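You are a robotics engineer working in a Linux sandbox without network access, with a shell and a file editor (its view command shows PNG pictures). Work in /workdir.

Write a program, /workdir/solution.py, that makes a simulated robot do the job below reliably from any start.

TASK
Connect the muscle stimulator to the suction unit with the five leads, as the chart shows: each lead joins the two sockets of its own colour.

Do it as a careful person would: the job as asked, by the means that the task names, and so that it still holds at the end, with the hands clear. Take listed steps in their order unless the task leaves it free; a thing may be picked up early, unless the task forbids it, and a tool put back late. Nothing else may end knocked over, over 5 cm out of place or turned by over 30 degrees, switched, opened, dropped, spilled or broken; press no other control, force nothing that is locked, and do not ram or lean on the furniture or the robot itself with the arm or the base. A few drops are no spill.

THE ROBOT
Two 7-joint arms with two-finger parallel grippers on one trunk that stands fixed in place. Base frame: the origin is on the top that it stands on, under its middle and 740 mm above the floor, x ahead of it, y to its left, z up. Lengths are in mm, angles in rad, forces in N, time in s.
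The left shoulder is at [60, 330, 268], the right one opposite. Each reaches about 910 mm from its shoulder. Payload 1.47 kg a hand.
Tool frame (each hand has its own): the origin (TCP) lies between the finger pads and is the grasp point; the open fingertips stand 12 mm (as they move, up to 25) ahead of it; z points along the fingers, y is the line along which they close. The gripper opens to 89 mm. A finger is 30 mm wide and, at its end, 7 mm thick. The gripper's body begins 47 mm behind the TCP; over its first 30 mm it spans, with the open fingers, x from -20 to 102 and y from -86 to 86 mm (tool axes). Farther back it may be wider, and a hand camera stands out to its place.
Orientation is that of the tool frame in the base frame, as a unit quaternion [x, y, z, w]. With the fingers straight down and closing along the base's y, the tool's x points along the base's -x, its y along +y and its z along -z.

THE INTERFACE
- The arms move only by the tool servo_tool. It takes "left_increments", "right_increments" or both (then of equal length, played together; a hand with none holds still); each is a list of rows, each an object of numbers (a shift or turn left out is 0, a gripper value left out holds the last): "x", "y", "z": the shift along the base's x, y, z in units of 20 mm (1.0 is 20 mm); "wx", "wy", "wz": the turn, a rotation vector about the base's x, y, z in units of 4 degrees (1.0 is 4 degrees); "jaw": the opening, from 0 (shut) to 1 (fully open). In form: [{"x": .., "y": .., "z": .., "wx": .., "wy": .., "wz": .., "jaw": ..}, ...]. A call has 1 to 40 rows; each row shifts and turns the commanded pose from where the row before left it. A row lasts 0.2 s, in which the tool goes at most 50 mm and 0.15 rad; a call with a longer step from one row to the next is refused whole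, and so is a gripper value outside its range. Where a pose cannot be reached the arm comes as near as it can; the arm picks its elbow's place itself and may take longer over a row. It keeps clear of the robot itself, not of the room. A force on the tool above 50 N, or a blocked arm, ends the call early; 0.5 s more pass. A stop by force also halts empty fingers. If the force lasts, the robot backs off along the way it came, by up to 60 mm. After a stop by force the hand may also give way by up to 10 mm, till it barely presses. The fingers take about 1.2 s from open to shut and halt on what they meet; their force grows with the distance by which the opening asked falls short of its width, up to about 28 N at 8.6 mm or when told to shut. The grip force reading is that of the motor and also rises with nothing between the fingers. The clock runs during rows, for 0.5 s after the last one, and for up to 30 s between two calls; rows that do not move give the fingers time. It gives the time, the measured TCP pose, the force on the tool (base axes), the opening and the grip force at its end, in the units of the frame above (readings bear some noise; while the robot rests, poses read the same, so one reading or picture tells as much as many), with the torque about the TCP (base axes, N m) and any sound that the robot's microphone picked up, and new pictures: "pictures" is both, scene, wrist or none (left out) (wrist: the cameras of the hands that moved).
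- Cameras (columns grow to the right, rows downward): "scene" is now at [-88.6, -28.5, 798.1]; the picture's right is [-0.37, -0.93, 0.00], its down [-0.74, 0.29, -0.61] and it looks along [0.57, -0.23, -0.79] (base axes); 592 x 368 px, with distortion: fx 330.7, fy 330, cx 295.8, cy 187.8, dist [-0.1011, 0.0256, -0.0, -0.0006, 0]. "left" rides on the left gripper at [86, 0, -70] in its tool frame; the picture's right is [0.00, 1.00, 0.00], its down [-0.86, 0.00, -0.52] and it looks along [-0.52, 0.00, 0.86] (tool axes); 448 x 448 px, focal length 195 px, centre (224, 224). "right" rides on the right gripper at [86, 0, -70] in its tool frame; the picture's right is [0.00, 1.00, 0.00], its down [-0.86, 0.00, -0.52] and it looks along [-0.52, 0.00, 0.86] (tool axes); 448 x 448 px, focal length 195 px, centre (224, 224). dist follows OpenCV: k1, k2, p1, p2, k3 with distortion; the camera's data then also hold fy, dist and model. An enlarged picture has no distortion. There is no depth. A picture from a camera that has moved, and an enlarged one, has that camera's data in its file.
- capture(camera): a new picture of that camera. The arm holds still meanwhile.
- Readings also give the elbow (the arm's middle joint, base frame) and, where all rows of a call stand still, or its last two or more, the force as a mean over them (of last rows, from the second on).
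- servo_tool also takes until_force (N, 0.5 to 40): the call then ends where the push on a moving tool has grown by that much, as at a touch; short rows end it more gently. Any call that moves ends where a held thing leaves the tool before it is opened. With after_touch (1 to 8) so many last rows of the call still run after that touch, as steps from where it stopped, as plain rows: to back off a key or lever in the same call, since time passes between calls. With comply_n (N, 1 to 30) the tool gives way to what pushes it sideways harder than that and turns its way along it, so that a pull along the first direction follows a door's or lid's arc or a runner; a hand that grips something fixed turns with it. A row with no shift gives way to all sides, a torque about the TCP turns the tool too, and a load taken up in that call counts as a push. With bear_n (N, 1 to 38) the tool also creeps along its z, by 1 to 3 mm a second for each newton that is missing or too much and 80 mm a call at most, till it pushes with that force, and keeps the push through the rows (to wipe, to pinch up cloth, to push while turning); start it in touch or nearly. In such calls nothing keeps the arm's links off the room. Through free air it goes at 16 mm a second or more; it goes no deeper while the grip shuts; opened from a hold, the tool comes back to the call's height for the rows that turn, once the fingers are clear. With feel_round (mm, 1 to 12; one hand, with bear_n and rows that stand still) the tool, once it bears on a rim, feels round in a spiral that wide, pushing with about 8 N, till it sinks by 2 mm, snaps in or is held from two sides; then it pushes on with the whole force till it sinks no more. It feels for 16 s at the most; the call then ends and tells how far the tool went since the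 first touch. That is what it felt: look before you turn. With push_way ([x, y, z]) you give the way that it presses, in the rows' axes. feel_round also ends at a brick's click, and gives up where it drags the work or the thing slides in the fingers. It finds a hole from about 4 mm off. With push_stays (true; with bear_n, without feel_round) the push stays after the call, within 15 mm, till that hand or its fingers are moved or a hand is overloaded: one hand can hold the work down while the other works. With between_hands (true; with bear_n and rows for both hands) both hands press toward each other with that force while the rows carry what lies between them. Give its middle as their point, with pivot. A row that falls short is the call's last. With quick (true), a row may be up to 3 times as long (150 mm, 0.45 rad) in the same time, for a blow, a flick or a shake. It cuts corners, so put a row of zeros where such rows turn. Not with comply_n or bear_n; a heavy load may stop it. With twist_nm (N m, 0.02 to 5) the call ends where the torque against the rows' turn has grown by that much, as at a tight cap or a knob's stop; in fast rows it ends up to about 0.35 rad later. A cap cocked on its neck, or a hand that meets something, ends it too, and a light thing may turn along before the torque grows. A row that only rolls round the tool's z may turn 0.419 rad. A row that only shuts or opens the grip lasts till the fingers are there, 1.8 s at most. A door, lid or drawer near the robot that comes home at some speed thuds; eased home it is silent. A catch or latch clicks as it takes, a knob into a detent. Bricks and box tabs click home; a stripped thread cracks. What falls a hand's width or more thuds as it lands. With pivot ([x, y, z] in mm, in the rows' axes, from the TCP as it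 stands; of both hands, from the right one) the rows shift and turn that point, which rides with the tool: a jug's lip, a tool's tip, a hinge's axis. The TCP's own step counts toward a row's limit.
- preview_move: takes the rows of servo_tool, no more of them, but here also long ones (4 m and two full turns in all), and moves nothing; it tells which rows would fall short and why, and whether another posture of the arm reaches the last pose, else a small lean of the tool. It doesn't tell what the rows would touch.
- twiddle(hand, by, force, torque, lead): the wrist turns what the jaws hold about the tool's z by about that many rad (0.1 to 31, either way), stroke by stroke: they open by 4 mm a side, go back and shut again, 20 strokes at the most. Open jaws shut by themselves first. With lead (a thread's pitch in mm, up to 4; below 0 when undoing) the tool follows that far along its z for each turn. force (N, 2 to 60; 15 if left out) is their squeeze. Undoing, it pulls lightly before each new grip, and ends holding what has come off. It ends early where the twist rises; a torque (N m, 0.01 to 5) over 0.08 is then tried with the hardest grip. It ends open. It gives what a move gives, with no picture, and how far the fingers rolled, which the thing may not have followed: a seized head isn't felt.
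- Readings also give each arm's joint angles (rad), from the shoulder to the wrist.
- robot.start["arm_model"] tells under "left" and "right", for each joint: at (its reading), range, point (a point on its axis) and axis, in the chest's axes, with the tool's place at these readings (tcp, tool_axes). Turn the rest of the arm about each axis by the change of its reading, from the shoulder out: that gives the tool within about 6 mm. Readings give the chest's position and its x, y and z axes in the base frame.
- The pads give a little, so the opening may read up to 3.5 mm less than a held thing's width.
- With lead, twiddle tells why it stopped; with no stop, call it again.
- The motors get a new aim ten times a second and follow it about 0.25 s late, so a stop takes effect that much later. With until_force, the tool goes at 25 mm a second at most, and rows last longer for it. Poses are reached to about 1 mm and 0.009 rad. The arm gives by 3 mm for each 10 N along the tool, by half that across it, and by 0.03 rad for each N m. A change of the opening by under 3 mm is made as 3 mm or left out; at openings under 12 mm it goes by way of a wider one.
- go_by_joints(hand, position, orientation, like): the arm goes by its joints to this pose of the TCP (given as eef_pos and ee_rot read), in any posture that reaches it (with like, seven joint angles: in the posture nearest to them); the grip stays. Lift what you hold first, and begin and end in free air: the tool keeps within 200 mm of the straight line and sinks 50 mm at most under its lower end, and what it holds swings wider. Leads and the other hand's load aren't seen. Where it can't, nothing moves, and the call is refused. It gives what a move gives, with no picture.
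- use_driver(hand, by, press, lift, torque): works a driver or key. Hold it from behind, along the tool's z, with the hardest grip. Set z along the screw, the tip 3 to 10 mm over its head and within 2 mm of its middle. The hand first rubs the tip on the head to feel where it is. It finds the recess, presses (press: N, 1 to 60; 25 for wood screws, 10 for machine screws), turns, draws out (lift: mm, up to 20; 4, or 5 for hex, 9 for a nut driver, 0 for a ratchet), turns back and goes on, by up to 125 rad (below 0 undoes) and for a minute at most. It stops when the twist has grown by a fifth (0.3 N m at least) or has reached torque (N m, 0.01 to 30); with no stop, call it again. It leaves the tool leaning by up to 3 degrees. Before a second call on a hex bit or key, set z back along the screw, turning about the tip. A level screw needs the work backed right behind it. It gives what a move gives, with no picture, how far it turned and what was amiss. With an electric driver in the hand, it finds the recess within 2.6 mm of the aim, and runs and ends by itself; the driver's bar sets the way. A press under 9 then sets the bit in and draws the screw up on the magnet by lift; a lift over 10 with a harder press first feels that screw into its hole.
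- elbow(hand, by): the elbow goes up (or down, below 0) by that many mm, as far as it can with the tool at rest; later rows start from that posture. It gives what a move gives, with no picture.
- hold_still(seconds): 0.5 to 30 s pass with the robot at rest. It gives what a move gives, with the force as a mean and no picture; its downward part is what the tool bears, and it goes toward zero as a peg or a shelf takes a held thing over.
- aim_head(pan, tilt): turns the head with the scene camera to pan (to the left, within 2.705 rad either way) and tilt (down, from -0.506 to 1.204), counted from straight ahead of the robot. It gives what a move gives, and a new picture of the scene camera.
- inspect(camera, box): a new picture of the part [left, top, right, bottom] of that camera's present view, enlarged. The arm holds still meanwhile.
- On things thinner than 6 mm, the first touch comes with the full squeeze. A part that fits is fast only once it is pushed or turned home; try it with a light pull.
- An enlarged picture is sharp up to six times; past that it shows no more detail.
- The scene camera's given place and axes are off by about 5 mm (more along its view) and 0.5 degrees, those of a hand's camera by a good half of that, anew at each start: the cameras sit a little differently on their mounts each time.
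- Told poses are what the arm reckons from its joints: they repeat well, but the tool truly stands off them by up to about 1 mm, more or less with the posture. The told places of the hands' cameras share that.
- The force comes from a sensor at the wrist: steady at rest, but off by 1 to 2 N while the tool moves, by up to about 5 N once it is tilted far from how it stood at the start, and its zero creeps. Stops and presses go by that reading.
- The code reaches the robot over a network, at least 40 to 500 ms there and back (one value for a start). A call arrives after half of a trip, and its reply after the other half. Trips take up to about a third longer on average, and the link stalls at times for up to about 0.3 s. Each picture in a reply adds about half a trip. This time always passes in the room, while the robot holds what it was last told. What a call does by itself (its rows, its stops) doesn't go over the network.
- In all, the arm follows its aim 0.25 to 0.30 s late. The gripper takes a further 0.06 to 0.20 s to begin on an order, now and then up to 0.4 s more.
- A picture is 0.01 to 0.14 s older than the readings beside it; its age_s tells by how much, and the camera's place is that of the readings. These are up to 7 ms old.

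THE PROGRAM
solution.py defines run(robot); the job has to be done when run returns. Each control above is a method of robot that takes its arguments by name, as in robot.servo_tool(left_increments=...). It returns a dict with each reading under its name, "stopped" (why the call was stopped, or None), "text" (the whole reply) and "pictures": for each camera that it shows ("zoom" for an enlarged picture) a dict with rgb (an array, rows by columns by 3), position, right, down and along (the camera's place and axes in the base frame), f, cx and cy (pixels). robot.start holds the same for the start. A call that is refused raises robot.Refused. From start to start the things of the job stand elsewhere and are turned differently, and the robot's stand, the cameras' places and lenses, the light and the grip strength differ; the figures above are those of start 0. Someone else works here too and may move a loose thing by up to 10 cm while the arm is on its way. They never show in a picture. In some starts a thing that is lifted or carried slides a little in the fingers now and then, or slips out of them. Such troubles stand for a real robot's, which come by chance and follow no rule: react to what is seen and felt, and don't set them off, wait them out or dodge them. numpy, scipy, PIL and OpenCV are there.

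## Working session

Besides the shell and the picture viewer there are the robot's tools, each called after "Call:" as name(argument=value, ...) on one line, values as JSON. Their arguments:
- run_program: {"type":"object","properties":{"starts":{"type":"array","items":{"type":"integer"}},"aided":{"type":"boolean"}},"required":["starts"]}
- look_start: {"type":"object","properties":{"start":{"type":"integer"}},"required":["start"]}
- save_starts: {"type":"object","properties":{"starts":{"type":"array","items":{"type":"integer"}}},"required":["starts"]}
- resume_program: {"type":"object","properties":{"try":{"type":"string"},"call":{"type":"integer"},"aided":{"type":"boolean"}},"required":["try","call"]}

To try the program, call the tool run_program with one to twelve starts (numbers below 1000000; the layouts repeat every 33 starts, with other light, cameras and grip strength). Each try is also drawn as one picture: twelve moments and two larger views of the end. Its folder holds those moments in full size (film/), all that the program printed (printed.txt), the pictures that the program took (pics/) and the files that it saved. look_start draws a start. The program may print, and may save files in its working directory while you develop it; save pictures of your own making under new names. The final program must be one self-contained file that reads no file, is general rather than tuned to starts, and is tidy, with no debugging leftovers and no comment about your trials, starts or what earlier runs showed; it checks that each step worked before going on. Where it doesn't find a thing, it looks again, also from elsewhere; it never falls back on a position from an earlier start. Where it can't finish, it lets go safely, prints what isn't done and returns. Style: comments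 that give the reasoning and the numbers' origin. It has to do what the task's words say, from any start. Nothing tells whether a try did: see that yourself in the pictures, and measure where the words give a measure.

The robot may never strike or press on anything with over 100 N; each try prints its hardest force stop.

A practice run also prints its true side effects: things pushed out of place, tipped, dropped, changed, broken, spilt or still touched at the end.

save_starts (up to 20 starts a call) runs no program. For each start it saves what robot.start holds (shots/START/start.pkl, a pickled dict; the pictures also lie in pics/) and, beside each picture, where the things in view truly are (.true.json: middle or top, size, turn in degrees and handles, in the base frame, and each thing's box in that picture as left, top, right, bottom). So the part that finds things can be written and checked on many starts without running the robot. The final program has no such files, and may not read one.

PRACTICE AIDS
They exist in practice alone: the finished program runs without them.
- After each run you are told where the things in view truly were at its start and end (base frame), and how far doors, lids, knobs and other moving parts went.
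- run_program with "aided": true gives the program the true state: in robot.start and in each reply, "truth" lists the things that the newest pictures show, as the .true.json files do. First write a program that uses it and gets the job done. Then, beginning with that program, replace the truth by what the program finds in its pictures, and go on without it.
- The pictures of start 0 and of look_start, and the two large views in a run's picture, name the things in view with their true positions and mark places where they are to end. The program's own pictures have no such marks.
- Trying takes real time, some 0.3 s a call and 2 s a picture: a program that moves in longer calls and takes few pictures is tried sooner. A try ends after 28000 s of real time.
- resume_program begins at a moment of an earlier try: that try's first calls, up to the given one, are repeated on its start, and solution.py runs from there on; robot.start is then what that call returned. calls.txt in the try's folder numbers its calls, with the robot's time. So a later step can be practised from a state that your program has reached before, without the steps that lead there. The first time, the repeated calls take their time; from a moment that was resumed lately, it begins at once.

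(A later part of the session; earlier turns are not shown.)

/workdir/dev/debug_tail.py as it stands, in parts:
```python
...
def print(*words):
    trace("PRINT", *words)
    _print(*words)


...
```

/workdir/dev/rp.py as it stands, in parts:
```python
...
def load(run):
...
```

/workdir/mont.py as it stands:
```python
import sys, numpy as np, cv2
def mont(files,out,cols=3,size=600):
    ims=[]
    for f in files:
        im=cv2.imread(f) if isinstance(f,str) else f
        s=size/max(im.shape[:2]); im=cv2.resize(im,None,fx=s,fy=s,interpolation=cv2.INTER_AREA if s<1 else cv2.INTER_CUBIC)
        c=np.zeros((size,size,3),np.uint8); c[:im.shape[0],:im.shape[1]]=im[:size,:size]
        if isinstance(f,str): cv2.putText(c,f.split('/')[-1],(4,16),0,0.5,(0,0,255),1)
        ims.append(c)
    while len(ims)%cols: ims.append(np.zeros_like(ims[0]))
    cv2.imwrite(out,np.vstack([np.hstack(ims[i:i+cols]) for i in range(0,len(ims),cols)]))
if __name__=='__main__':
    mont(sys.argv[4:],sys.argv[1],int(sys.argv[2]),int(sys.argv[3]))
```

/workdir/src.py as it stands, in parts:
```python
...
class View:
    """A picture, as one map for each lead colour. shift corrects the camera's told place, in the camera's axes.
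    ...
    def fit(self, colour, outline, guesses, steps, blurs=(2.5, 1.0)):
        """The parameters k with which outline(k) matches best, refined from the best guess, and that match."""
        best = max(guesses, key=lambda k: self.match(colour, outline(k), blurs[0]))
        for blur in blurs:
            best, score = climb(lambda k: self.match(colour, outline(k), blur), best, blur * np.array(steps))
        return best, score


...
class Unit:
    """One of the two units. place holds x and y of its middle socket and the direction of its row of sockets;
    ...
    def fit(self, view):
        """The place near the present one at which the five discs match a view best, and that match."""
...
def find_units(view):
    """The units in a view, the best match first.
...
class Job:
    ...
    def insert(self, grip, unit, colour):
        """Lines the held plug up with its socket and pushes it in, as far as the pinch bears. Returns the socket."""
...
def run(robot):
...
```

View /workdir/runs/032_start1019/film.png

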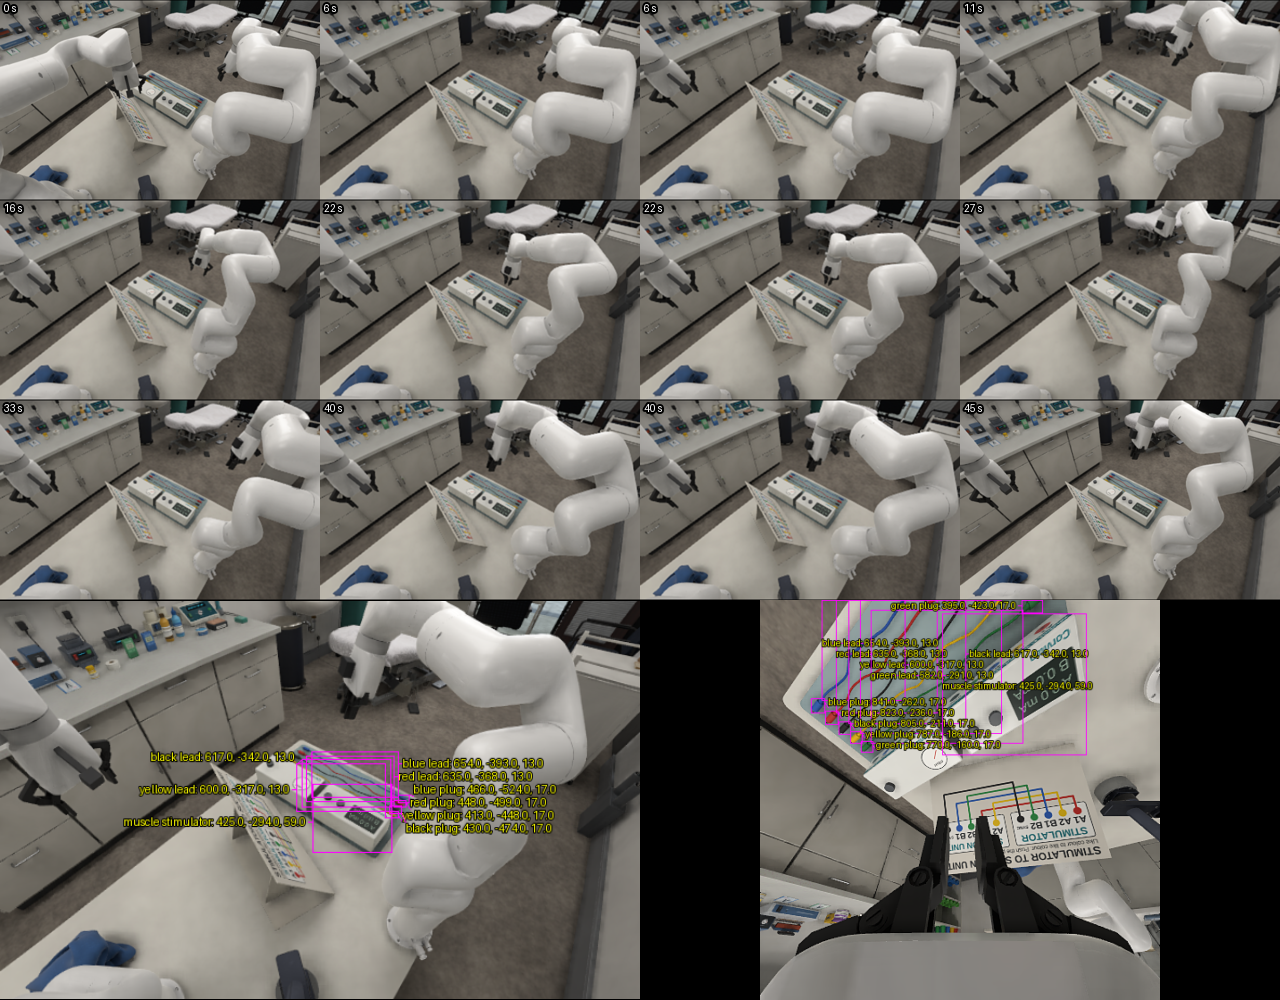

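```bash
cd /workdir && cat dev/pc.py; cat dev/rp.py; python3 - <<'E'
from PIL import Image
import glob
fs=sorted(glob.glob('runs/032_start1019/pics/*zoom.png'))
W=Image.new('RGB',(4*400,3*400))
for i,f in enumerate(fs):
    im=Image.open(f); print(f,im.size); W.paste(im.resize((400,400)),(i%4*400,i//4*400))
W.save('v/a.png')
E
```

```text
"""pc.py cols size RUN:call,call ... -> v/a.png"""
import sys; sys.path.insert(0,'/workdir/dev')
from rp import *
sel=[]
for a in sys.argv[3:]:
    run,calls=a.split(':'); pics,_,L=load(run)
    by={int(L[p['line']].split()[-1]):p for p in pics}
    for c in calls.split(','):
        p=by[int(c)]; p['n']=int(c); sel.append(p)
show(sel,'/workdir/v/a.png',int(sys.argv[1]),int(sys.argv[2]))
import sys, glob, json, re, numpy as np, cv2
sys.path.insert(0,'/workdir')
from mont import mont
def load(run):
    files=sorted(glob.glob(f'/workdir/runs/{run}/pics/*_zoom.png'),key=lambda f:int(f.split('/')[-1].split('_')[0]))
    L=open(f'/workdir/runs/{run}/log.txt').read().split('\n')
    idx=[i for i,l in enumerate(L) if l.startswith('   pic')]
    out=[]
    for n,(f,i) in enumerate(zip(files,idx)):
        j=json.load(open(f[:-3]+'json'))
        pic={k:(np.array(v) if isinstance(v,list) else v) for k,v in j.items()}
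        pic['rgb']=cv2.cvtColor(cv2.imread(f),cv2.COLOR_BGR2RGB); pic['label']=L[i+1]; pic['n']=n; pic['line']=i
        out.append(pic)
    m=[l for l in L if l.startswith('calibrate')]
    shift=np.array(re.findall(r'-?\d+\.?\d*',m[-1])[:3],float) if m else None
    return out,shift,L
def show(pics,out,cols=4,size=400):
    ims=[]
    for p in pics:
        im=cv2.cvtColor(p['rgb'],cv2.COLOR_RGB2BGR).copy(); cv2.putText(im,'%d %s'%(p['n'],p['label'][:8]),(4,16),0,0.55,(255,0,255),1); ims.append(im)
    mont(ims,out,cols,size)
if __name__=='__main__':
    pics,_,_=load(sys.argv[1]); a=sys.argv[4:]
    sel=[pics[int(k)] for k in a] if a[0].isdigit() else [p for p in pics if p['label'].startswith(tuple(a))]
    show(sel,'/workdir/v/a.png',int(sys.argv[2]),int(sys.argv[3]))
runs/032_start1019/pics/008_zoom.png (448, 448)
runs/032_start1019/pics/011_zoom.png (448, 448)
runs/032_start1019/pics/014_zoom.png (448, 448)
runs/032_start1019/pics/019_zoom.png (448, 448)
runs/032_start1019/pics/024_zoom.png (448, 448)
runs/032_start1019/pics/026_zoom.png (448, 448)
runs/032_start1019/pics/031_zoom.png (448, 448)
runs/032_start1019/pics/033_zoom.png (448, 448)
runs/032_start1019/pics/038_zoom.png (448, 448)
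runs/032_start1019/pics/040_zoom.png (448, 448)
```

View /workdir/v/a.png

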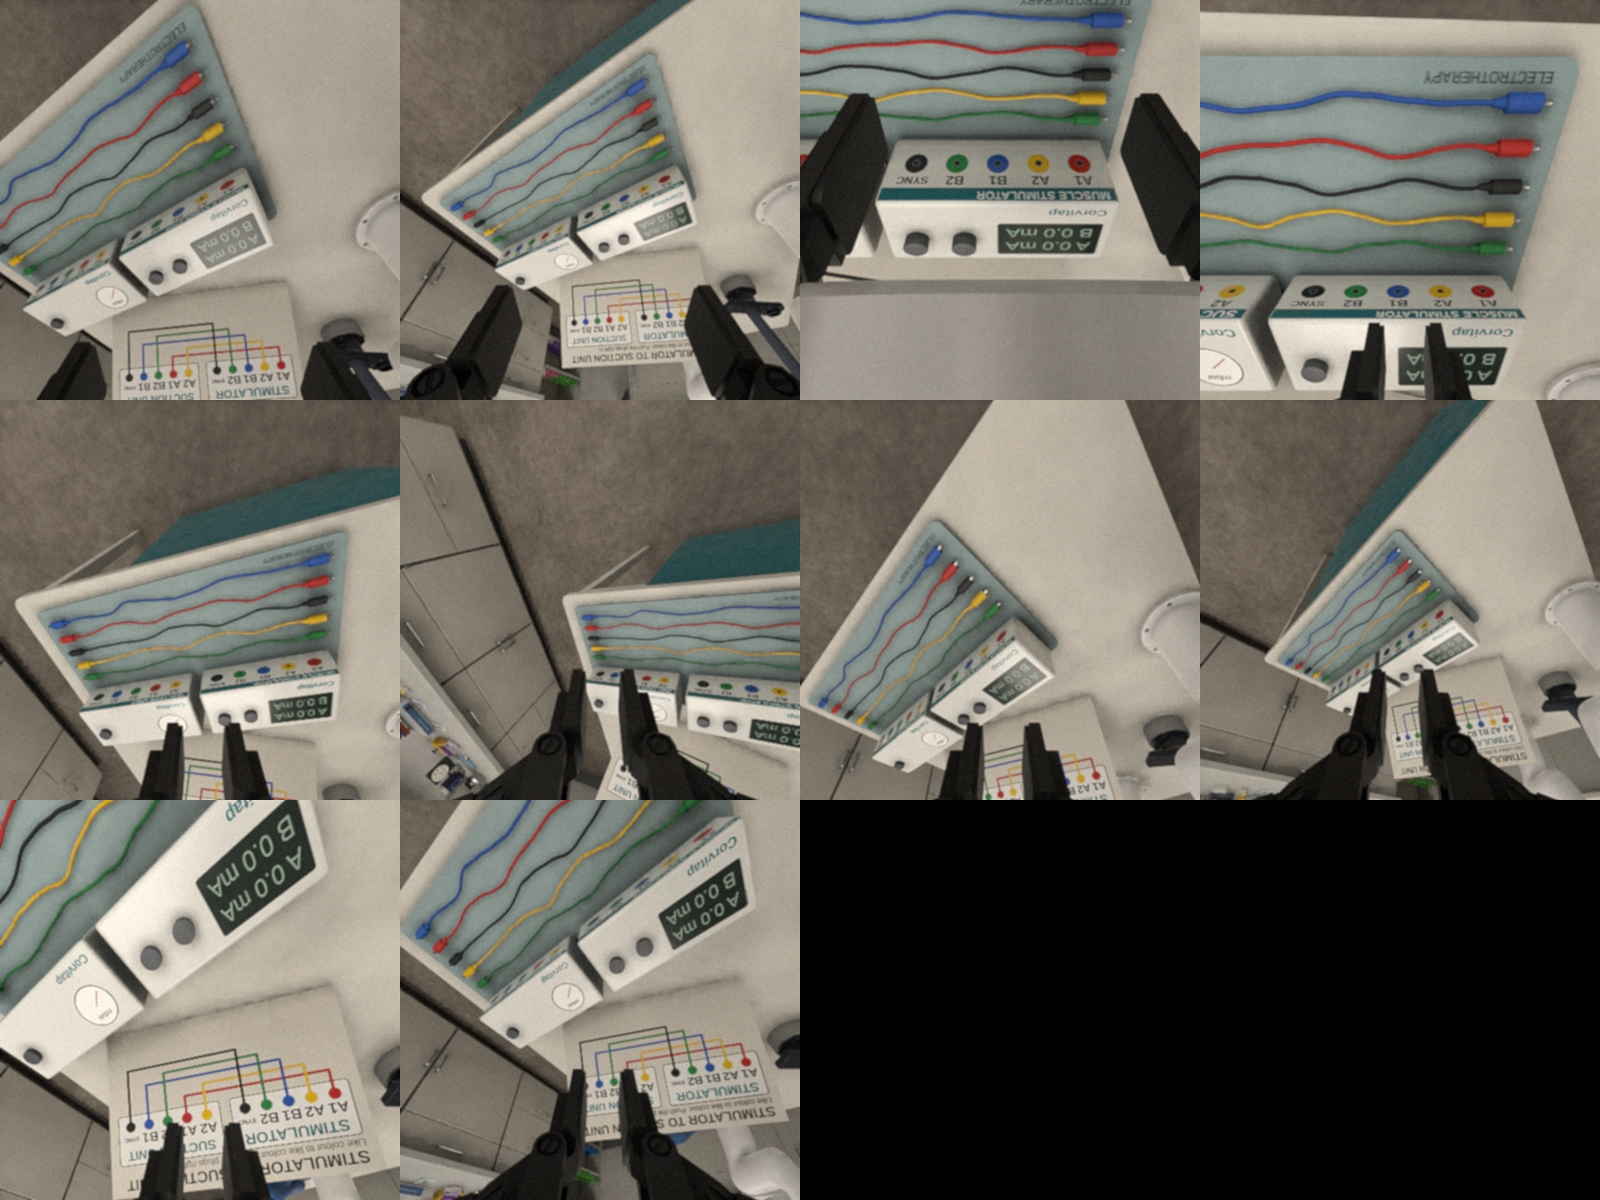

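```bash
cd /workdir && cat > dev/t21.py <<'E'
import sys; sys.path.insert(0,'/workdir')
import glob, json
from solution import *
np.set_printoptions(precision=2,suppress=True)
def pics(run):
    out=[]
    for f in sorted(glob.glob(f'runs/{run}/pics/*_zoom.png'),key=lambda f:int(f.split('/')[-1].split('_')[0])):
        j=json.load(open(f[:-3]+'json')); j['rgb']=cv2.imread(f)[...,::-1].copy(); j['file']=f; out.append(j)
    return out
if __name__=='__main__':
    P=pics('032_start1019')
    for a,b in ((0,1),(4,5),(6,7),(8,9)):
        va,vb=View(P[a],np.zeros(3)),View(P[b],np.zeros(3))
        for u in find_units(va):
            print(a,u.place,u.colours,round(u.fit(va)[1],2),u.fit(vb))
E
python3 dev/t21.py; cat lay.py | head -20; grep -n "trace" src.py | head -60; cat mk.sh mkexp.sh dev/exp_head.py
```

```text
0 [502.14 211.74   0.18] [1, 0, 2, 3, 4] 0.22 (array([502.14, 211.74,   0.18]), np.float64(0.0))
0 [233.1  142.45   0.24] [0, 1, 3, 2, 4] 0.22 (array([241.9 , 119.06,  -0.23]), np.float64(0.001719011808745563))
0 [ 455.23 -343.81    0.61] [0, 1, 3, 2, 4] 0.2 (array([ 455.81, -344.15,    0.61]), np.float64(0.22550803422927856))
4 [ 457.08 -343.73    0.61] [0, 1, 3, 2, 4] 0.35 (array([ 457.08, -342.08,    0.63]), np.float64(0.24246366322040558))
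4 [ 669.8  -194.65    0.61] [1, 0, 2, 3, 4] 0.22 (array([ 669.92, -193.08,    0.63]), np.float64(0.14903582632541656))
8 [505.6  135.26   0.17] [1, 0, 2, 3, 4] 0.22 (array([507.48, 132.66,   0.22]), np.float64(0.048582788556814194))
import json, numpy as np
L=[]
for i in range(33):
    T={}
    for c in ['scene','left','right']:
        for t in json.load(open(f'shots/{i}/pics/000_{c}.true.json'))['things']:
            T[(t['name'],tuple(t['centre']))]=t
    ls={t['name']:np.array(t['centre'][:2]) for t in T.values() if 'lead' in t['name']}
    V=ls['green lead']-ls['blue lead']; yaw=np.arctan2(V[1],V[0])-np.pi/2
    m=np.mean(list(ls.values()),0); V=np.array([-np.sin(yaw),np.cos(yaw)])
    O=m+60*V
    ch=[(t['centre'],t['yaw']) for t in T.values() if 'chart' in t['name']]
    L.append((round(O[0]),round(O[1]),round(np.degrees(yaw),1)))
    if __name__=='__main__':
        U=np.array([V[1],-V[0]]); S=np.array([60,-330])
        print(i,L[-1],'near',[round(np.linalg.norm(O-224*U+v*V-S)) for v in (2,-29,-60,-91,-122)],'far',[round(np.linalg.norm(O+224*U+v*V-S)) for v in (2,-122)],'redsock',round(np.linalg.norm(O-220*U+10*V-S)), 'chart',[(round((np.array(c[0][:2])-O)@U),round((np.array(c[0][:2])-O)@V),round(c[1]-np.degrees(yaw))) for c in ch])
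181:            trace("heard", self.reply["heard"]) if self.reply.get("heard") else None
183:                trace("stopped", self.side, self.reply["stopped"][:300 if "passed" in self.reply["stopped"] else 20], self.force)
214:            trace("off", off, np.array(self.reply[self.side + "_joint angles"])) if off > 3 else None
228:                trace("swing", self.side, np.array(self.reply[self.side + "_joint angles"]))
232:                trace("swing refused", self.side, np.array(self.reply[self.side + "_joint angles"]))
486:        trace("socket", k, score)
636:            trace("calibrate", k, score)
663:        trace("rough", [(unit.place, place - unit.place, score) for unit, place, score in fits])
679:                trace("unit", [(unit.place, unit.colours, unit.fit(view)[1]) for unit in found[-1:]])
693:            trace("panel", place - unit.place, score)
697:                trace("occupied", unit.occupied)
737:        trace("plug", plug.centre[:2], np.degrees(plug.heading), plug.score, "near", [(p.centre[:2], np.degrees(p.heading).round(), p.score) for p in near])
741:        trace("others", [((o.centre - near[0].centre) @ np.array([level(near[0].heading), level(near[0].heading + 90 * DEG)]).T).round() for o in others])
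760:        trace("in hand", slide, np.degrees(dip), score)
883:        trace("hold", pose.p, np.degrees(pose[1:]))
888:        trace("touch", self.left.pose.p - pose.p)
890:        trace("held", self.left.force, self.left.pose.p - pose.p, np.array(self.left.reply["left_joint angles"]))
905:        trace("grasp", np.degrees(pose[1:]), opening, square)
909:        trace("down", self.right.pose.p - pose.p, self.right.force)
916:        trace("shut", self.right.width, self.right.reply["right_grip_force"], self.right.force)
942:        trace("aside", shift)
979:            trace("   press", force, depth, *(k[:3] @ np.array([level(seat.heading - 90 * DEG), UP]).T for k in (error, load)), ordered @ way)
998:        trace("push", arm.snapped, depth, force, arm.force - zero)
1010:        trace("seat", np.degrees(seat[1:]))
1022:            trace("missed", offset)
1061:        trace("behind", self.look_at(socket - 18 * unit.inward, 130) and self.right.width, np.degrees(seat[1:]))
1098:        trace("lanes", distances)
1111:            trace("==", step.__name__, self.units.index(unit), COLOURS[colour], self.right.reply["t"])
#!/bin/sh
cd /workdir && cat src.py dev/debug_tail.py > solution.py && python3 -c "import solution"
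#!/bin/sh
cd /workdir && cat src.py dev/exp_head.py "$1" dev/debug_tail.py > solution.py && python3 -c "import solution"


def restore(robot, shift, places, holding=None):
    robot.start["pictures"] = robot.capture(camera="right")["pictures"]
    job = Job(robot)
    job.shift = np.array(shift, float)
    job.units = [Unit(places[0], [0, 1, 3, 2, 4]), Unit(places[1], [1, 0, 2, 3, 4])]
    job.holding = None if holding is None else job.units[holding]
    return job


def line_up(job, unit, colour, grip):
    socket = unit.socket(colour)
    view = job.look_at(socket - 18 * unit.inward, 130)
    seen, score = job.regard(view, colour, grip)
    socket, score = unit.socket_in(view, colour)
    grip = grip._replace(centre=grip.centre + [0, seen.centre[1], 0])
    seat = job.seat_pose(unit, socket, grip)
    job.right.go(seat.moved(-(PIN + 3) * unit.inward), tolerance=1.0)
    return seat, socket


def state(job, unit, seat, label=""):
    A = np.array([unit.along, unit.inward, UP])
    r = job.right.reply
    lp = np.array(r["left_eef_pos"]) - job.left.pose.p
    trace(label, "pos", (A @ (job.right.pose.p - seat.p)).round(1), "rot", np.degrees(np.subtract(job.right.pose[1:], seat[1:])).round(1),
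          "F", (A @ job.right.force).round(1), "L", (A @ r["left_contact_force"]).round(0), (A @ lp).round(1), r.get("heard") or "")


def grip_for(tilt, lead):
    plug = Plug(np.zeros(3), 0.0)
    pose = straddle(plug, tilt, 0, lead, JAW_PLUG).moved(1.0 * UP)
    return Grip((plug.centre - pose.p) @ pose.R, tilt)


def push_test(job, unit, seat, socket):
    job.right.press(seat.moved(3 * unit.inward), 38)
    state(job, unit, seat, "after")
    job.look_at(socket - 18 * unit.inward, 130)
    if not job.right.snapped:
        behind = job.pose_at_socket(unit, socket, 2 * BODY_HALF + PIN)
        job.right.grip(JAW_PLUG)
        job.look_at(socket - 18 * unit.inward, 130)
        job.right.go(job.right.pose.moved(-25 * unit.inward), behind, step=10, tolerance=1.5)
        job.look_at(socket - 18 * unit.inward, 130)
        job.right.grip(6)
        job.look_at(socket - 18 * unit.inward, 130)
        trace("behind", job.right.width)
        job.right.press(behind.moved((PIN + 8) * unit.inward), 42)
        state(job, unit, behind, "after")
        job.look_at(socket - 18 * unit.inward, 130)
```

```bash
cd /workdir && awk '{print}' runs/032_start1016/calls.txt | sed -n 225,398p | awk '{printf "%s:%s:%s ", $1,$2,substr($4,1,3)}'; echo; cat runs/032_start1016/printed.txt; ls runs/032_start1016 runs/032_start1016/pics | tr '\n' ' '
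```

```text
225:401.4:ser 226:401.7:ins 227:403.1:ser 228:404.4:ser 229:405.6:ser 230:406.8:ser 231:408.0:ser 232:409.2:ser 233:410.5:ser 234:411.7:ser 235:412.9:ser 236:414.6:ser 237:416.0:ser 238:418.2:ser 239:420.6:ser 240:422.2:ser 241:424.0:go_ 242:425.1:ser 243:425.3:ins 244:430.6:ser 245:430.9:ins 246:434.2:ser 247:437.0:ser 248:438.2:ser 249:439.4:ser 250:440.9:ser 251:443.1:ser 252:445.2:ser 253:446.6:ser 254:448.8:ser 255:450.4:ser 256:450.7:ins 257:452.9:ser 258:456.4:go_ 259:457.4:ser 260:457.7:ins 261:462.7:ser 262:463.0:ins 263:465.4:ser 264:468.2:ser 265:469.5:ser 266:470.7:ser 267:472.1:ser 268:474.9:ser 269:477.0:ser 270:478.6:ser 271:480.0:ser 272:481.8:ser 273:482.1:ins 274:484.0:ser 275:486.6:ser 276:488.2:ser 277:490.0:ser 278:495.1:ser 279:498.1:ser 280:502.6:ser 281:505.0:ser 282:505.2:ins 283:506.7:ser 284:508.0:ser 285:509.2:ser 286:510.4:ser 287:511.6:ser 288:512.9:ser 289:514.1:ser 290:515.3:ser 291:516.5:ser 292:518.2:ser 293:519.8:ser 294:521.2:ser 295:523.6:ser 296:525.2:ser 297:528.3:go_ 298:529.3:ser 299:529.7:ins 300:533.9:ser 301:534.2:ins 302:536.2:ser 303:538.8:ser 304:540.4:ser 305:542.2:ser 306:546.4:ser 307:550.1:ser 308:554.7:ser 309:557.1:ser 310:557.4:ins 311:558.9:ser 312:560.1:ser 313:561.4:ser 314:562.7:ser 315:563.9:ser 316:565.1:ser 317:566.3:ser 318:567.5:ser 319:568.7:ser 320:570.3:ser 321:571.9:ser 322:574.1:ser 323:576.5:ser 324:578.1:ser 325:579.4:go_ 326:580.4:ser 327:580.7:ins 328:585.1:ser 329:585.4:ins 330:587.0:ser 331:590.5:ser 332:592.0:ser 333:593.9:ser 334:597.7:ser 335:600.5:ser 336:605.3:ser 337:607.7:ser 338:607.9:ins 339:610.2:ser 340:611.4:ser 341:612.7:ser 342:613.9:ser 343:615.1:ser 344:616.4:ser 345:617.6:ser 346:618.8:ser 347:620.0:ser 348:621.6:ser 349:622.9:ser 350:624.1:ser 351:625.3:ser 352:626.5:ser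 353:627.8:ser 354:629.0:ser 355:630.2:ser 356:631.4:ser 357:632.7:ser 358:634.3:ser 359:635.7:ser 360:637.1:ser 361:639.7:ser 362:641.3:ser 363:645.1:go_ 364:646.1:ser 365:646.4:ins 366:649.9:ser 367:650.1:ins 368:652.1:ser 369:654.8:ser 370:656.6:ser 371:658.4:ser 372:662.3:ser 373:666.9:ser 374:671.3:ser 375:673.7:ser 376:674.0:ins 377:675.7:ser 378:676.9:ser 379:678.1:ser 380:679.3:ser 381:680.5:ser 382:681.8:ser 383:683.0:ser 384:684.2:ser 385:685.4:ser 386:687.0:ser 387:688.4:ser 388:689.9:ser 389:692.3:ser 390:693.9:ser 391:697.4:go_ 392:698.4:ser 393:698.7:ins 394:700.1:ser 395:703.5:go_ 396:704.6:ser 397:704.9:ins 398:706.3:ser 
Setback: the black plug did not snap home.
All ten plugs are home.
runs/032_start1016: calls.txt film film.png pics printed.txt solution.py  runs/032_start1016/pics: 000_left.json 000_left.png 000_right.json 000_right.png 000_scene.json 000_scene.png 008_zoom.json 008_zoom.png 011_zoom.json 011_zoom.png 013_zoom.json 013_zoom.png 018_zoom.json 018_zoom.png 023_zoom.json 023_zoom.png 028_zoom.json 028_zoom.png 033_zoom.json 033_zoom.png 036_zoom.json 036_zoom.png 048_zoom.json 048_zoom.png 073_zoom.json 073_zoom.png 075_zoom.json 075_zoom.png 088_zoom.json 088_zoom.png 108_zoom.json 108_zoom.png 110_zoom.json 110_zoom.png 122_zoom.json 122_zoom.png 141_zoom.json 141_zoom.png 143_zoom.json 143_zoom.png 154_zoom.json 154_zoom.png 189_zoom.json 189_zoom.png 191_zoom.json 191_zoom.png 201_zoom.json 201_zoom.png 222_zoom.json 222_zoom.png 224_zoom.json 224_zoom.png 234_zoom.json 234_zoom.png 253_zoom.json 253_zoom.png 256_zoom.json 256_zoom.png 266_zoom.json 266_zoom.png 284_zoom.json 284_zoom.png 286_zoom.json 286_zoom.png 298_zoom.json 298_zoom.png 302_zoom.json 302_zoom.png 304_zoom.json 304_zoom.png 316_zoom.json 316_zoom.png 326_zoom.json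 326_zoom.png 344_zoom.json 344_zoom.png 346_zoom.json 346_zoom.png 356_zoom.json 356_zoom.png 374_zoom.json 374_zoom.png 376_zoom.json 376_zoom.png 385_zoom.json 385_zoom.png 414_zoom.json 414_zoom.png 416_zoom.json 416_zoom.png 425_zoom.json 425_zoom.png 443_zoom.json 443_zoom.png 447_zoom.json 447_zoom.png 
```

```bash
cd /workdir && cat > dev/t22.py <<'E'
import sys; sys.path.insert(0,'/workdir'); sys.path.insert(0,'/workdir/dev')
from t21 import *
from multiprocessing import Pool
Unit.GLIMPSED=0.05
def f(run):
    P=pics(run)[:2]
    va,vb=View(P[0],np.zeros(3)),View(P[1],np.zeros(3))
    s=run+' L%d '%(int(run.split('start')[1])%33)
    for u in find_units(va):
        pl,sc=u.fit(vb)
        s+=' | %d,%d %.2f>%.2f d%.0f'%(u.place[0],u.place[1],u.fit(va)[1],sc,np.linalg.norm(pl-u.place))
    return s
runs=[r.split('/')[-1] for r in sorted(glob.glob('runs/029_*')+glob.glob('runs/03[02]_*'))]
with Pool(4) as p:
    for s in p.map(f,runs): print(s)
E
python3 dev/t22.py; sed -n 122,170p runs/032_start1016/calls.txt | awk '{printf "%s:%s:%s ", $1,$2,substr($4,1,3)}'
python3 - <<'E'
from PIL import Image
ns=[141,143,154,189,191,201,284,286,298,302,304,316,326,376,385,414]
W=Image.new('RGB',(4*330,4*330))
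for i,n in enumerate(ns):
    W.paste(Image.open('/workdir/runs/032_start1016/pics/%03d_zoom.png'%n).resize((330,330)),(i%4*330,i//4*330))
W.save('/workdir/v/a.png')
E
```

```text
029_start332 L2  | 570,-306 0.57>0.84 d0 | 313,-273 0.51>0.02 d7
029_start333 L3  | 579,-307 0.36>0.60 d3 | 321,-308 0.36>0.08 d1 | 629,125 0.18>0.00 d0
029_start335 L5  | 545,-368 0.42>0.79 d2 | 288,-333 0.35>0.00 d12
029_start337 L7  | 335,-184 0.54>0.83 d0 | 590,-129 0.50>0.05 d14 | 292,325 0.19>0.00 d0
029_start340 L10  | 351,-142 0.43>0.68 d2 | 612,-112 0.43>0.00 d0
029_start343 L13  | 560,-288 0.44>0.78 d1 | 302,-263 0.36>0.02 d6 | 314,196 0.23>0.00 d0
029_start344 L14  | 547,-296 0.34>0.45 d5 | 293,-254 0.27>0.02 d31 | 341,174 0.25>0.00 d0 | 613,135 0.24>0.00 d0
029_start351 L21  | 344,-251 0.58>0.70 d2 | 601,-229 0.56>0.05 d14
029_start355 L25  | 343,-294 0.47>0.79 d2 | 600,-255 0.44>0.00 d0 | 502,209 0.21>0.00 d0 | 228,145 0.21>0.00 d0
029_start358 L28  | 324,-132 0.53>0.73 d5 | 582,-87 0.51>0.00 d0
029_start359 L29  | 459,-341 0.41>0.82 d2 | 636,-218 0.23>0.05 d2
029_start362 L32  | 353,-113 0.47>0.82 d2 | 604,-46 0.42>0.00 d0
030_start396 L0  | 338,-191 0.58>0.46 d1 | 598,-154 0.55>0.45 d1
030_start397 L1  | 549,-324 0.53>0.41 d0 | 292,-284 0.45>0.32 d0 | 300,235 0.24>0.00 d0
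030_start400 L4  | 326,-156 0.54>0.41 d0 | 580,-100 0.50>0.39 d1
030_start402 L6  | 392,-266 0.57>0.49 d1 | 644,-200 0.50>0.44 d1
030_start404 L8  | 337,-286 0.55>0.46 d1 | 595,-241 0.51>0.43 d1
030_start407 L11  | 368,-218 0.60>0.51 d1 | 621,-166 0.55>0.49 d1
030_start411 L15  | 348,-223 0.51>0.40 d2 | 607,-192 0.49>0.39 d2 | 568,360 0.24>0.00 d0
030_start415 L19  | 539,-174 0.60>0.51 d1 | 281,-180 0.57>0.47 d1
030_start419 L23  | 573,-180 0.49>0.37 d1 | 310,-186 0.47>0.36 d2 | 582,372 0.16>0.00 d0 | 284,368 0.09>0.00 d8
030_start423 L27  | 551,-257 0.54>0.44 d1 | 293,-260 0.54>0.42 d1
030_start425 L29  | 452,-345 0.33>0.36 d1 | 499,214 0.23>0.00 d0 | 628,-221 0.17>0.24 d1
030_start426 L30  | 358,-242 0.55>0.44 d1 | 614,-199 0.50>0.43 d0
032_start1002 L12  | 345,-219 0.50>0.40 d1 | 595,-158 0.44>0.35 d1 | 274,306 0.23>0.00 d28
032_start1004 L14  | 549,-295 0.52>0.41 d1 | 293,-252 0.45>0.32 d1
032_start1006 L16  | 357,-172 0.52>0.41 d1 | 615,-135 0.51>0.39 d1
032_start1007 L17  | 339,-203 0.49>0.40 d1 | 586,-139 0.42>0.36 d2
032_start1008 L18  | 598,-223 0.56>0.47 d1 | 336,-235 0.55>0.43 d1
032_start1010 L20  | 361,-198 0.31>0.21 d2 | 616,-176 0.31>0.22 d2 | 364,300 0.22>0.00 d57
032_start1012 L22  | 324,-210 0.53>0.41 d1 | 583,-161 0.51>0.40 d1 | 299,302 0.19>0.00 d8
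032_start1014 L24  | 329,-184 0.31>0.22 d2 | 581,-128 0.28>0.20 d2 | 266,318 0.21>0.00 d11 | 536,374 0.18>0.00 d2
032_start1016 L26  | 356,-233 0.60>0.50 d1 | 614,-197 0.57>0.48 d1
032_start1019 L29  | 502,211 0.22>0.00 d0 | 233,142 0.22>0.00 d25 | 455,-343 0.20>0.23 d1
032_start1021 L31  | 336,-152 0.39>0.28 d2 | 595,-115 0.38>0.28 d2 | 368,381 0.10>0.00 d40
032_start999 L9  | 318,-212 0.48>0.36 d1 | 571,-156 0.44>0.34 d1 | 179,303 0.20>0.00 d14 | 449,361 0.18>0.00 d2
122:220.7:ser 123:225.1:ser 124:227.5:ser 125:227.8:ins 126:229.7:ser 127:230.9:ser 128:232.1:ser 129:233.3:ser 130:234.5:ser 131:235.7:ser 132:237.0:ser 133:238.2:ser 134:239.4:ser 135:240.6:ser 136:241.9:ser 137:243.1:ser 138:244.3:ser 139:245.6:ser 140:247.0:ser 141:249.2:ser 142:251.2:ser 143:252.4:ser 144:253.7:ser 145:254.9:ser 146:256.1:ser 147:257.3:ser 148:258.9:ser 149:260.3:ser 150:261.7:ser 151:264.1:ser 152:266.2:ser 153:267.6:ser 154:269.2:go_ 155:270.2:ser 156:270.5:ins 157:274.2:ser 158:274.5:ins 159:276.3:ser 160:278.9:ser 161:280.9:ser 162:282.8:ser 163:285.4:ser 164:287.8:ser 165:292.3:ser 166:294.7:ser 167:295.0:ins 168:296.4:ser 169:297.7:ser 170:298.9:ser 
```

View /workdir/v/a.png

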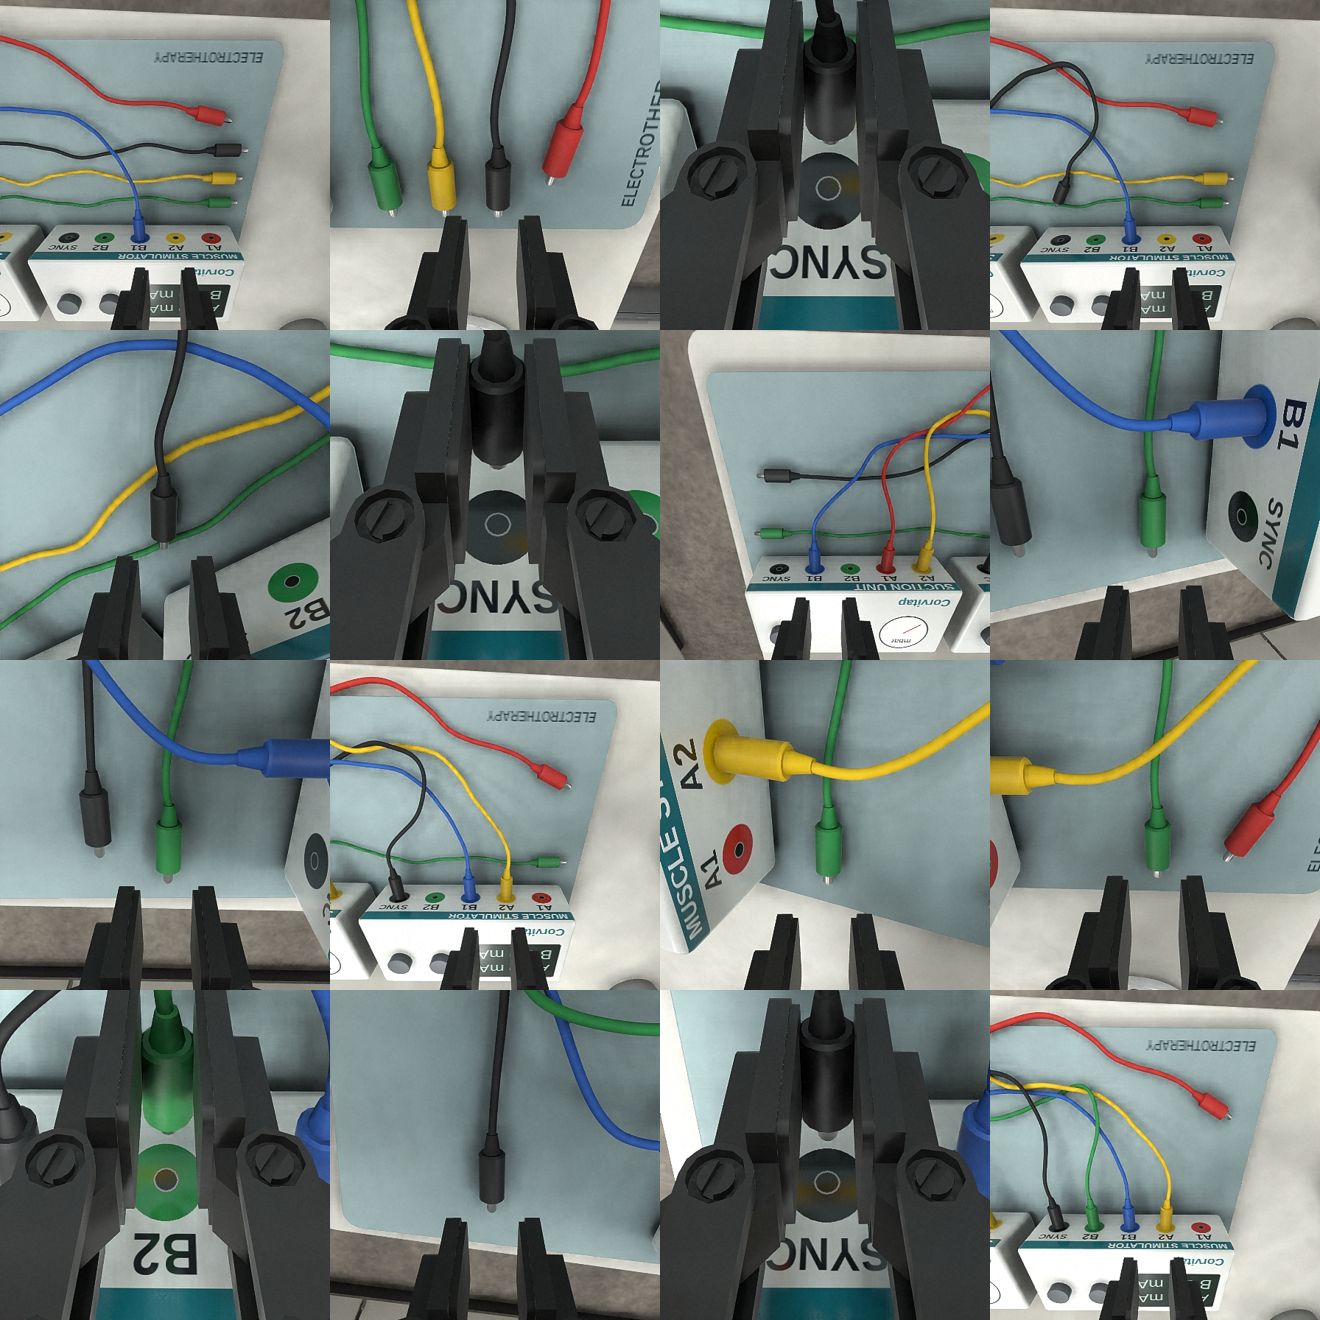

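```bash
cd /workdir && cp src.py dev/src_v7.py && ./mk.sh && cat dev/debug_tail.py dev/brief.sh dev/st.py
```

```text
np.set_printoptions(precision=2, suppress=True, linewidth=200)
_log = []


def trace(*words):
    _log.append(" ".join("%.2f" % w if isinstance(w, (float, np.floating)) else str(w) for w in words)
                .replace("np.float64", "").replace("array", ""))


_run = run
_print = print


def print(*words):
    trace("PRINT", *words)
    _print(*words)


def run(robot):
    import traceback
    count = [0]

    class Counting:
        def __getattr__(self, name):
            thing = getattr(robot, name)
            if not callable(thing) or name == 'Refused':
                return thing

            def call(**k):
                count[0] += 1
                r = thing(**k)
                if r.get("t", 0) > 1300:
                    raise RuntimeError("practice time cap")
                if name == "inspect":
                    trace("   pic", count[0])
                return r
            return call
    try:
        _run(Counting())
    except Exception:
        trace(traceback.format_exc())
        _print(traceback.format_exc()[-600:])
    open("log.txt", "w").write("\n".join(_log) + "\n")
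#!/bin/sh
grep -v -e '  pic' -e '^depths' -e '^panel' -e 'force on the tool changed' -e 'as much as' -e 'the force on the too' runs/$1/log.txt | sed -e 's/Plug(centre=//g; s/heading=//g; s/score=//g; s/\(\.[0-9][0-9]\)[0-9]*/\1/g; s/  */ /g' | cut -c1-${2:-150}
import sys, glob, re, numpy as np
def nums(l): return [float(x) for x in re.findall(r'-?\d+\.?\d*(?:e-?\d+)?',l)]
def pushes(pattern):
    out=[]
    for f in sorted(glob.glob(pattern)):
        cur=None; rec={}
        for l in open(f):
            if l.startswith('=='): rec=dict(run=f.split('/')[-2],name=' '.join(l.split()[2:4]))
            elif l.startswith('grasp'): rec['grasp']=nums(l)
            elif l.startswith('down'): rec['down']=nums(l)
            elif l.startswith('   pic'): rec['lastpic']=int(l.split()[-1])
            elif l.startswith('in hand'): rec['hand']=nums(l); rec['pic']=rec['lastpic']
            elif l.startswith('socket'): rec['socket']=nums(l)
            elif l.startswith('seat'): rec['seat']=nums(l); cur=[]
            elif l.startswith('   press') and cur is not None: cur.append(nums(l))
            elif l.startswith('push') and cur is not None:
                out.append(dict(rec,P=np.array(cur),ok='True' in l)); cur=None
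    return out
if __name__=='__main__':
    import cv2
    S=pushes(sys.argv[1]); runs=sorted(set(s['run'] for s in S)); ims=[]
    for r in runs:
        im=np.full((260,400,3),255,np.uint8)
        for d in range(-3,14,3): cv2.line(im,(20+(d+3)*22,0),(20+(d+3)*22,260),(0,0,0) if d in (0,9) else (220,220,220),1)
        for F in range(0,41,10): cv2.line(im,(0,250-F*6),(400,250-F*6),(220,220,220),1)
        for s in S:
            if s['run']!=r: continue
            pts=np.c_[20+(s['P'][:,1]+3)*22,250-s['P'][:,0]*6].astype(np.int32)
            col=(0,0,255) if not s['ok'] else (200,100,0) if s['seat'][1]<12 else (0,160,0)
            cv2.polylines(im,[pts],False,col,1,cv2.LINE_AA); cv2.circle(im,tuple(int(k) for k in pts[-2]),2,col,-1)
        cv2.putText(im,r[-8:]+' sock %.1f'%np.mean([s['socket'][1] for s in S if s['run']==r]),(4,14),0,0.5,(0,0,0),1); ims.append(im)
    while len(ims)%4: ims.append(ims[0]*0)
    cv2.imwrite('/workdir/v/a.png',np.vstack([np.hstack(ims[i:i+4]) for i in range(0,len(ims),4)]))
    np.set_printoptions(precision=2,suppress=True)
    for lo,hi in ((-5,7),(7,17),(17,40)):
        K=[s for s in S if s['ok'] and lo<s['seat'][1]<=hi]
        if K:
            a=np.array([np.r_[s['P'][-1,2:6],s['P'][-2,2:6],s['hand'][:4]] for s in K]); print(lo,hi,len(K),a.mean(0),a.std(0))
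```

Call:
run_program(starts=[1016])

```text
start 1016: the program ran to its end; ended at 607 s after 339 calls; force stops 0; side effects: none; picture: runs/033_start1016/film.png
truly, at the start (base frame, mm): red lead middle [503.0, -341.0, 13.0]; red plug middle [276.0, -371.0, 17.0], turned 98.0 degrees; red plug middle [730.0, -310.0, 17.0], turned 98.0 degrees; yellow lead middle [494.0, -280.0, 13.0]; yellow plug middle [268.0, -309.0, 17.0], turned 98.0 degrees; yellow plug middle [721.0, -249.0, 17.0], turned -83.0 degrees; blue lead middle [507.0, -372.0, 13.0]; blue plug middle [280.0, -401.0, 17.0], turned -87.0 degrees; blue plug middle [734.0, -341.0, 17.0], turned -83.0 degrees; green lead middle [491.0, -248.0, 13.0]; green plug middle [264.0, -279.0, 17.0], turned 98.0 degrees; green plug middle [717.0, -219.0, 17.0], turned -83.0 degrees; black lead middle [498.0, -309.0, 13.0]; black plug middle [272.0, -340.0, 17.0], turned -114.0 degrees; black plug middle [726.0, -280.0, 17.0], turned -84.0 degrees; muscle stimulator middle [350.0, -178.0, 59.0], turned 8.0 degrees
truly, at the end (base frame, mm): red lead middle [443.0, -334.0, 33.0]; red plug middle [276.0, -263.0, 50.0], turned 9.0 degrees; red plug middle [577.0, -222.0, 50.0], turned -3.0 degrees; yellow lead middle [461.0, -333.0, 28.0]; yellow plug middle [319.0, -256.0, 50.0], turned -176.0 degrees; yellow plug middle [534.0, -228.0, 50.0], turned 7.0 degrees; blue lead middle [522.0, -321.0, 28.0]; blue plug middle [363.0, -251.0, 50.0], turned 174.0 degrees; green lead middle [513.0, -319.0, 27.0]; green plug middle [406.0, -245.0, 50.0], turned 27.0 degrees; green plug middle [621.0, -216.0, 50.0], turned 8.0 degrees; black lead middle [576.0, -322.0, 30.0]; black plug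 middle [450.0, -239.0, 50.0], turned 167.0 degrees; muscle stimulator middle [354.0, -182.0, 59.0], turned 7.0 degrees; electrotherapy board middle [495.0, -254.0, 5.0], turned 7.0 degrees; wiring chart middle [452.0, 27.0, 133.0], turned 6.0 degrees
All ten plugs are home.
```

```bash
cd /workdir && cat > solution.py <<'E'
def run(robot):
    s = robot.start
    print(s["t"], s["stopped"], s.get("heard"))
    for k in ("right_eef_pos", "right_contact_force", "right_width", "left_eef_pos", "left_contact_force"):
        print(k, s[k])
    robot.inspect(camera="right", box=[159, 190, 289, 320])
E
```

```text
(no output)
```

Call:
resume_program(try="032_start1016", call=131)

```text
start 1016: the program ran to its end; ended at 236 s after 1 calls; force stops 0; side effects: es stim is still touched; es black a is still touched; picture: runs/034_start1016/film.png
truly, at the start (base frame, mm): red lead middle [503.0, -341.0, 13.0]; red plug middle [276.0, -371.0, 17.0], turned 98.0 degrees; red plug middle [730.0, -310.0, 17.0], turned 98.0 degrees; yellow lead middle [494.0, -280.0, 13.0]; yellow plug middle [268.0, -309.0, 17.0], turned 98.0 degrees; yellow plug middle [721.0, -249.0, 17.0], turned -83.0 degrees; blue lead middle [507.0, -372.0, 13.0]; blue plug middle [280.0, -401.0, 17.0], turned -87.0 degrees; blue plug middle [734.0, -341.0, 17.0], turned -83.0 degrees; green lead middle [491.0, -248.0, 13.0]; green plug middle [264.0, -279.0, 17.0], turned 98.0 degrees; green plug middle [717.0, -219.0, 17.0], turned -83.0 degrees; black lead middle [498.0, -309.0, 13.0]; black plug middle [272.0, -340.0, 17.0], turned -114.0 degrees; black plug middle [726.0, -280.0, 17.0], turned -84.0 degrees; muscle stimulator middle [350.0, -178.0, 59.0], turned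 8.0 degrees
truly, at the end (base frame, mm): red lead middle [500.0, -359.0, 20.0]; red plug middle [300.0, -370.0, 17.0], turned 87.0 degrees; red plug middle [575.0, -220.0, 50.0], turned -106.0 degrees; yellow lead middle [495.0, -280.0, 13.0]; yellow plug middle [269.0, -310.0, 17.0], turned 97.0 degrees; yellow plug middle [723.0, -250.0, 17.0], turned 98.0 degrees; blue lead middle [522.0, -318.0, 28.0]; blue plug middle [361.0, -248.0, 50.0], turned 93.0 degrees; green lead middle [492.0, -248.0, 13.0]; green plug middle [265.0, -279.0, 17.0], turned -82.0 degrees; black lead middle [515.0, -325.0, 20.0]; black plug middle [449.0, -245.0, 48.0], turned 116.0 degrees; black plug middle [711.0, -288.0, 17.0], turned -81.0 degrees; electrotherapy board middle [492.0, -252.0, 5.0], turned 8.0 degrees; muscle stimulator middle [352.0, -179.0, 59.0], turned 7.0 degrees; wiring chart middle [452.0, 27.0, 133.0], turned 6.0 degrees
235.7 None None
right_eef_pos [450.8, -259.3, 63.8]
right_contact_force [5.4, -24.6, -8.0]
right_width 14.1
left_eef_pos [433.5, -124.0, 119.5]
left_contact_force [-10.3, 11.5, 31.4]
```

Call:
resume_program(try="032_start1016", call=135)

```text
start 1016: the program ran to its end; ended at 241 s after 1 calls; force stops 0; side effects: es stim is still touched; es black a is still touched; picture: runs/035_start1016/film.png
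truly, at the start (base frame, mm): red lead middle [503.0, -341.0, 13.0]; red plug middle [276.0, -371.0, 17.0], turned 98.0 degrees; red plug middle [730.0, -310.0, 17.0], turned 98.0 degrees; yellow lead middle [494.0, -280.0, 13.0]; yellow plug middle [268.0, -309.0, 17.0], turned 98.0 degrees; yellow plug middle [721.0, -249.0, 17.0], turned -83.0 degrees; blue lead middle [507.0, -372.0, 13.0]; blue plug middle [280.0, -401.0, 17.0], turned -87.0 degrees; blue plug middle [734.0, -341.0, 17.0], turned -83.0 degrees; green lead middle [491.0, -248.0, 13.0]; green plug middle [264.0, -279.0, 17.0], turned 98.0 degrees; green plug middle [717.0, -219.0, 17.0], turned -83.0 degrees; black lead middle [498.0, -309.0, 13.0]; black plug middle [272.0, -340.0, 17.0], turned -114.0 degrees; black plug middle [726.0, -280.0, 17.0], turned -84.0 degrees; muscle stimulator middle [350.0, -178.0, 59.0], turned 8.0 degrees
truly, at the end (base frame, mm): red lead middle [500.0, -359.0, 20.0]; red plug middle [300.0, -370.0, 17.0], turned 87.0 degrees; red plug middle [575.0, -220.0, 50.0], turned -105.0 degrees; yellow lead middle [495.0, -280.0, 13.0]; yellow plug middle [269.0, -310.0, 17.0], turned 98.0 degrees; yellow plug middle [723.0, -250.0, 17.0], turned 101.0 degrees; blue lead middle [522.0, -318.0, 27.0]; blue plug middle [361.0, -248.0, 50.0], turned 93.0 degrees; green lead middle [492.0, -248.0, 13.0]; green plug middle [265.0, -279.0, 17.0], turned -82.0 degrees; black lead middle [514.0, -319.0, 17.0]; black plug middle [448.0, -239.0, 51.0], turned 109.0 degrees; black plug middle [710.0, -286.0, 17.0], turned -81.0 degrees; electrotherapy board middle [492.0, -251.0, 5.0], turned 7.0 degrees; muscle stimulator middle [352.0, -179.0, 59.0], turned 8.0 degrees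; wiring chart middle [452.0, 27.0, 133.0], turned 6.0 degrees
240.6 None None
right_eef_pos [448.3, -245.1, 64.4]
right_contact_force [3.8, -25.9, -1.8]
right_width 13.5
left_eef_pos [433.8, -124.0, 119.5]
left_contact_force [-10.3, 11.6, 31.6]
```

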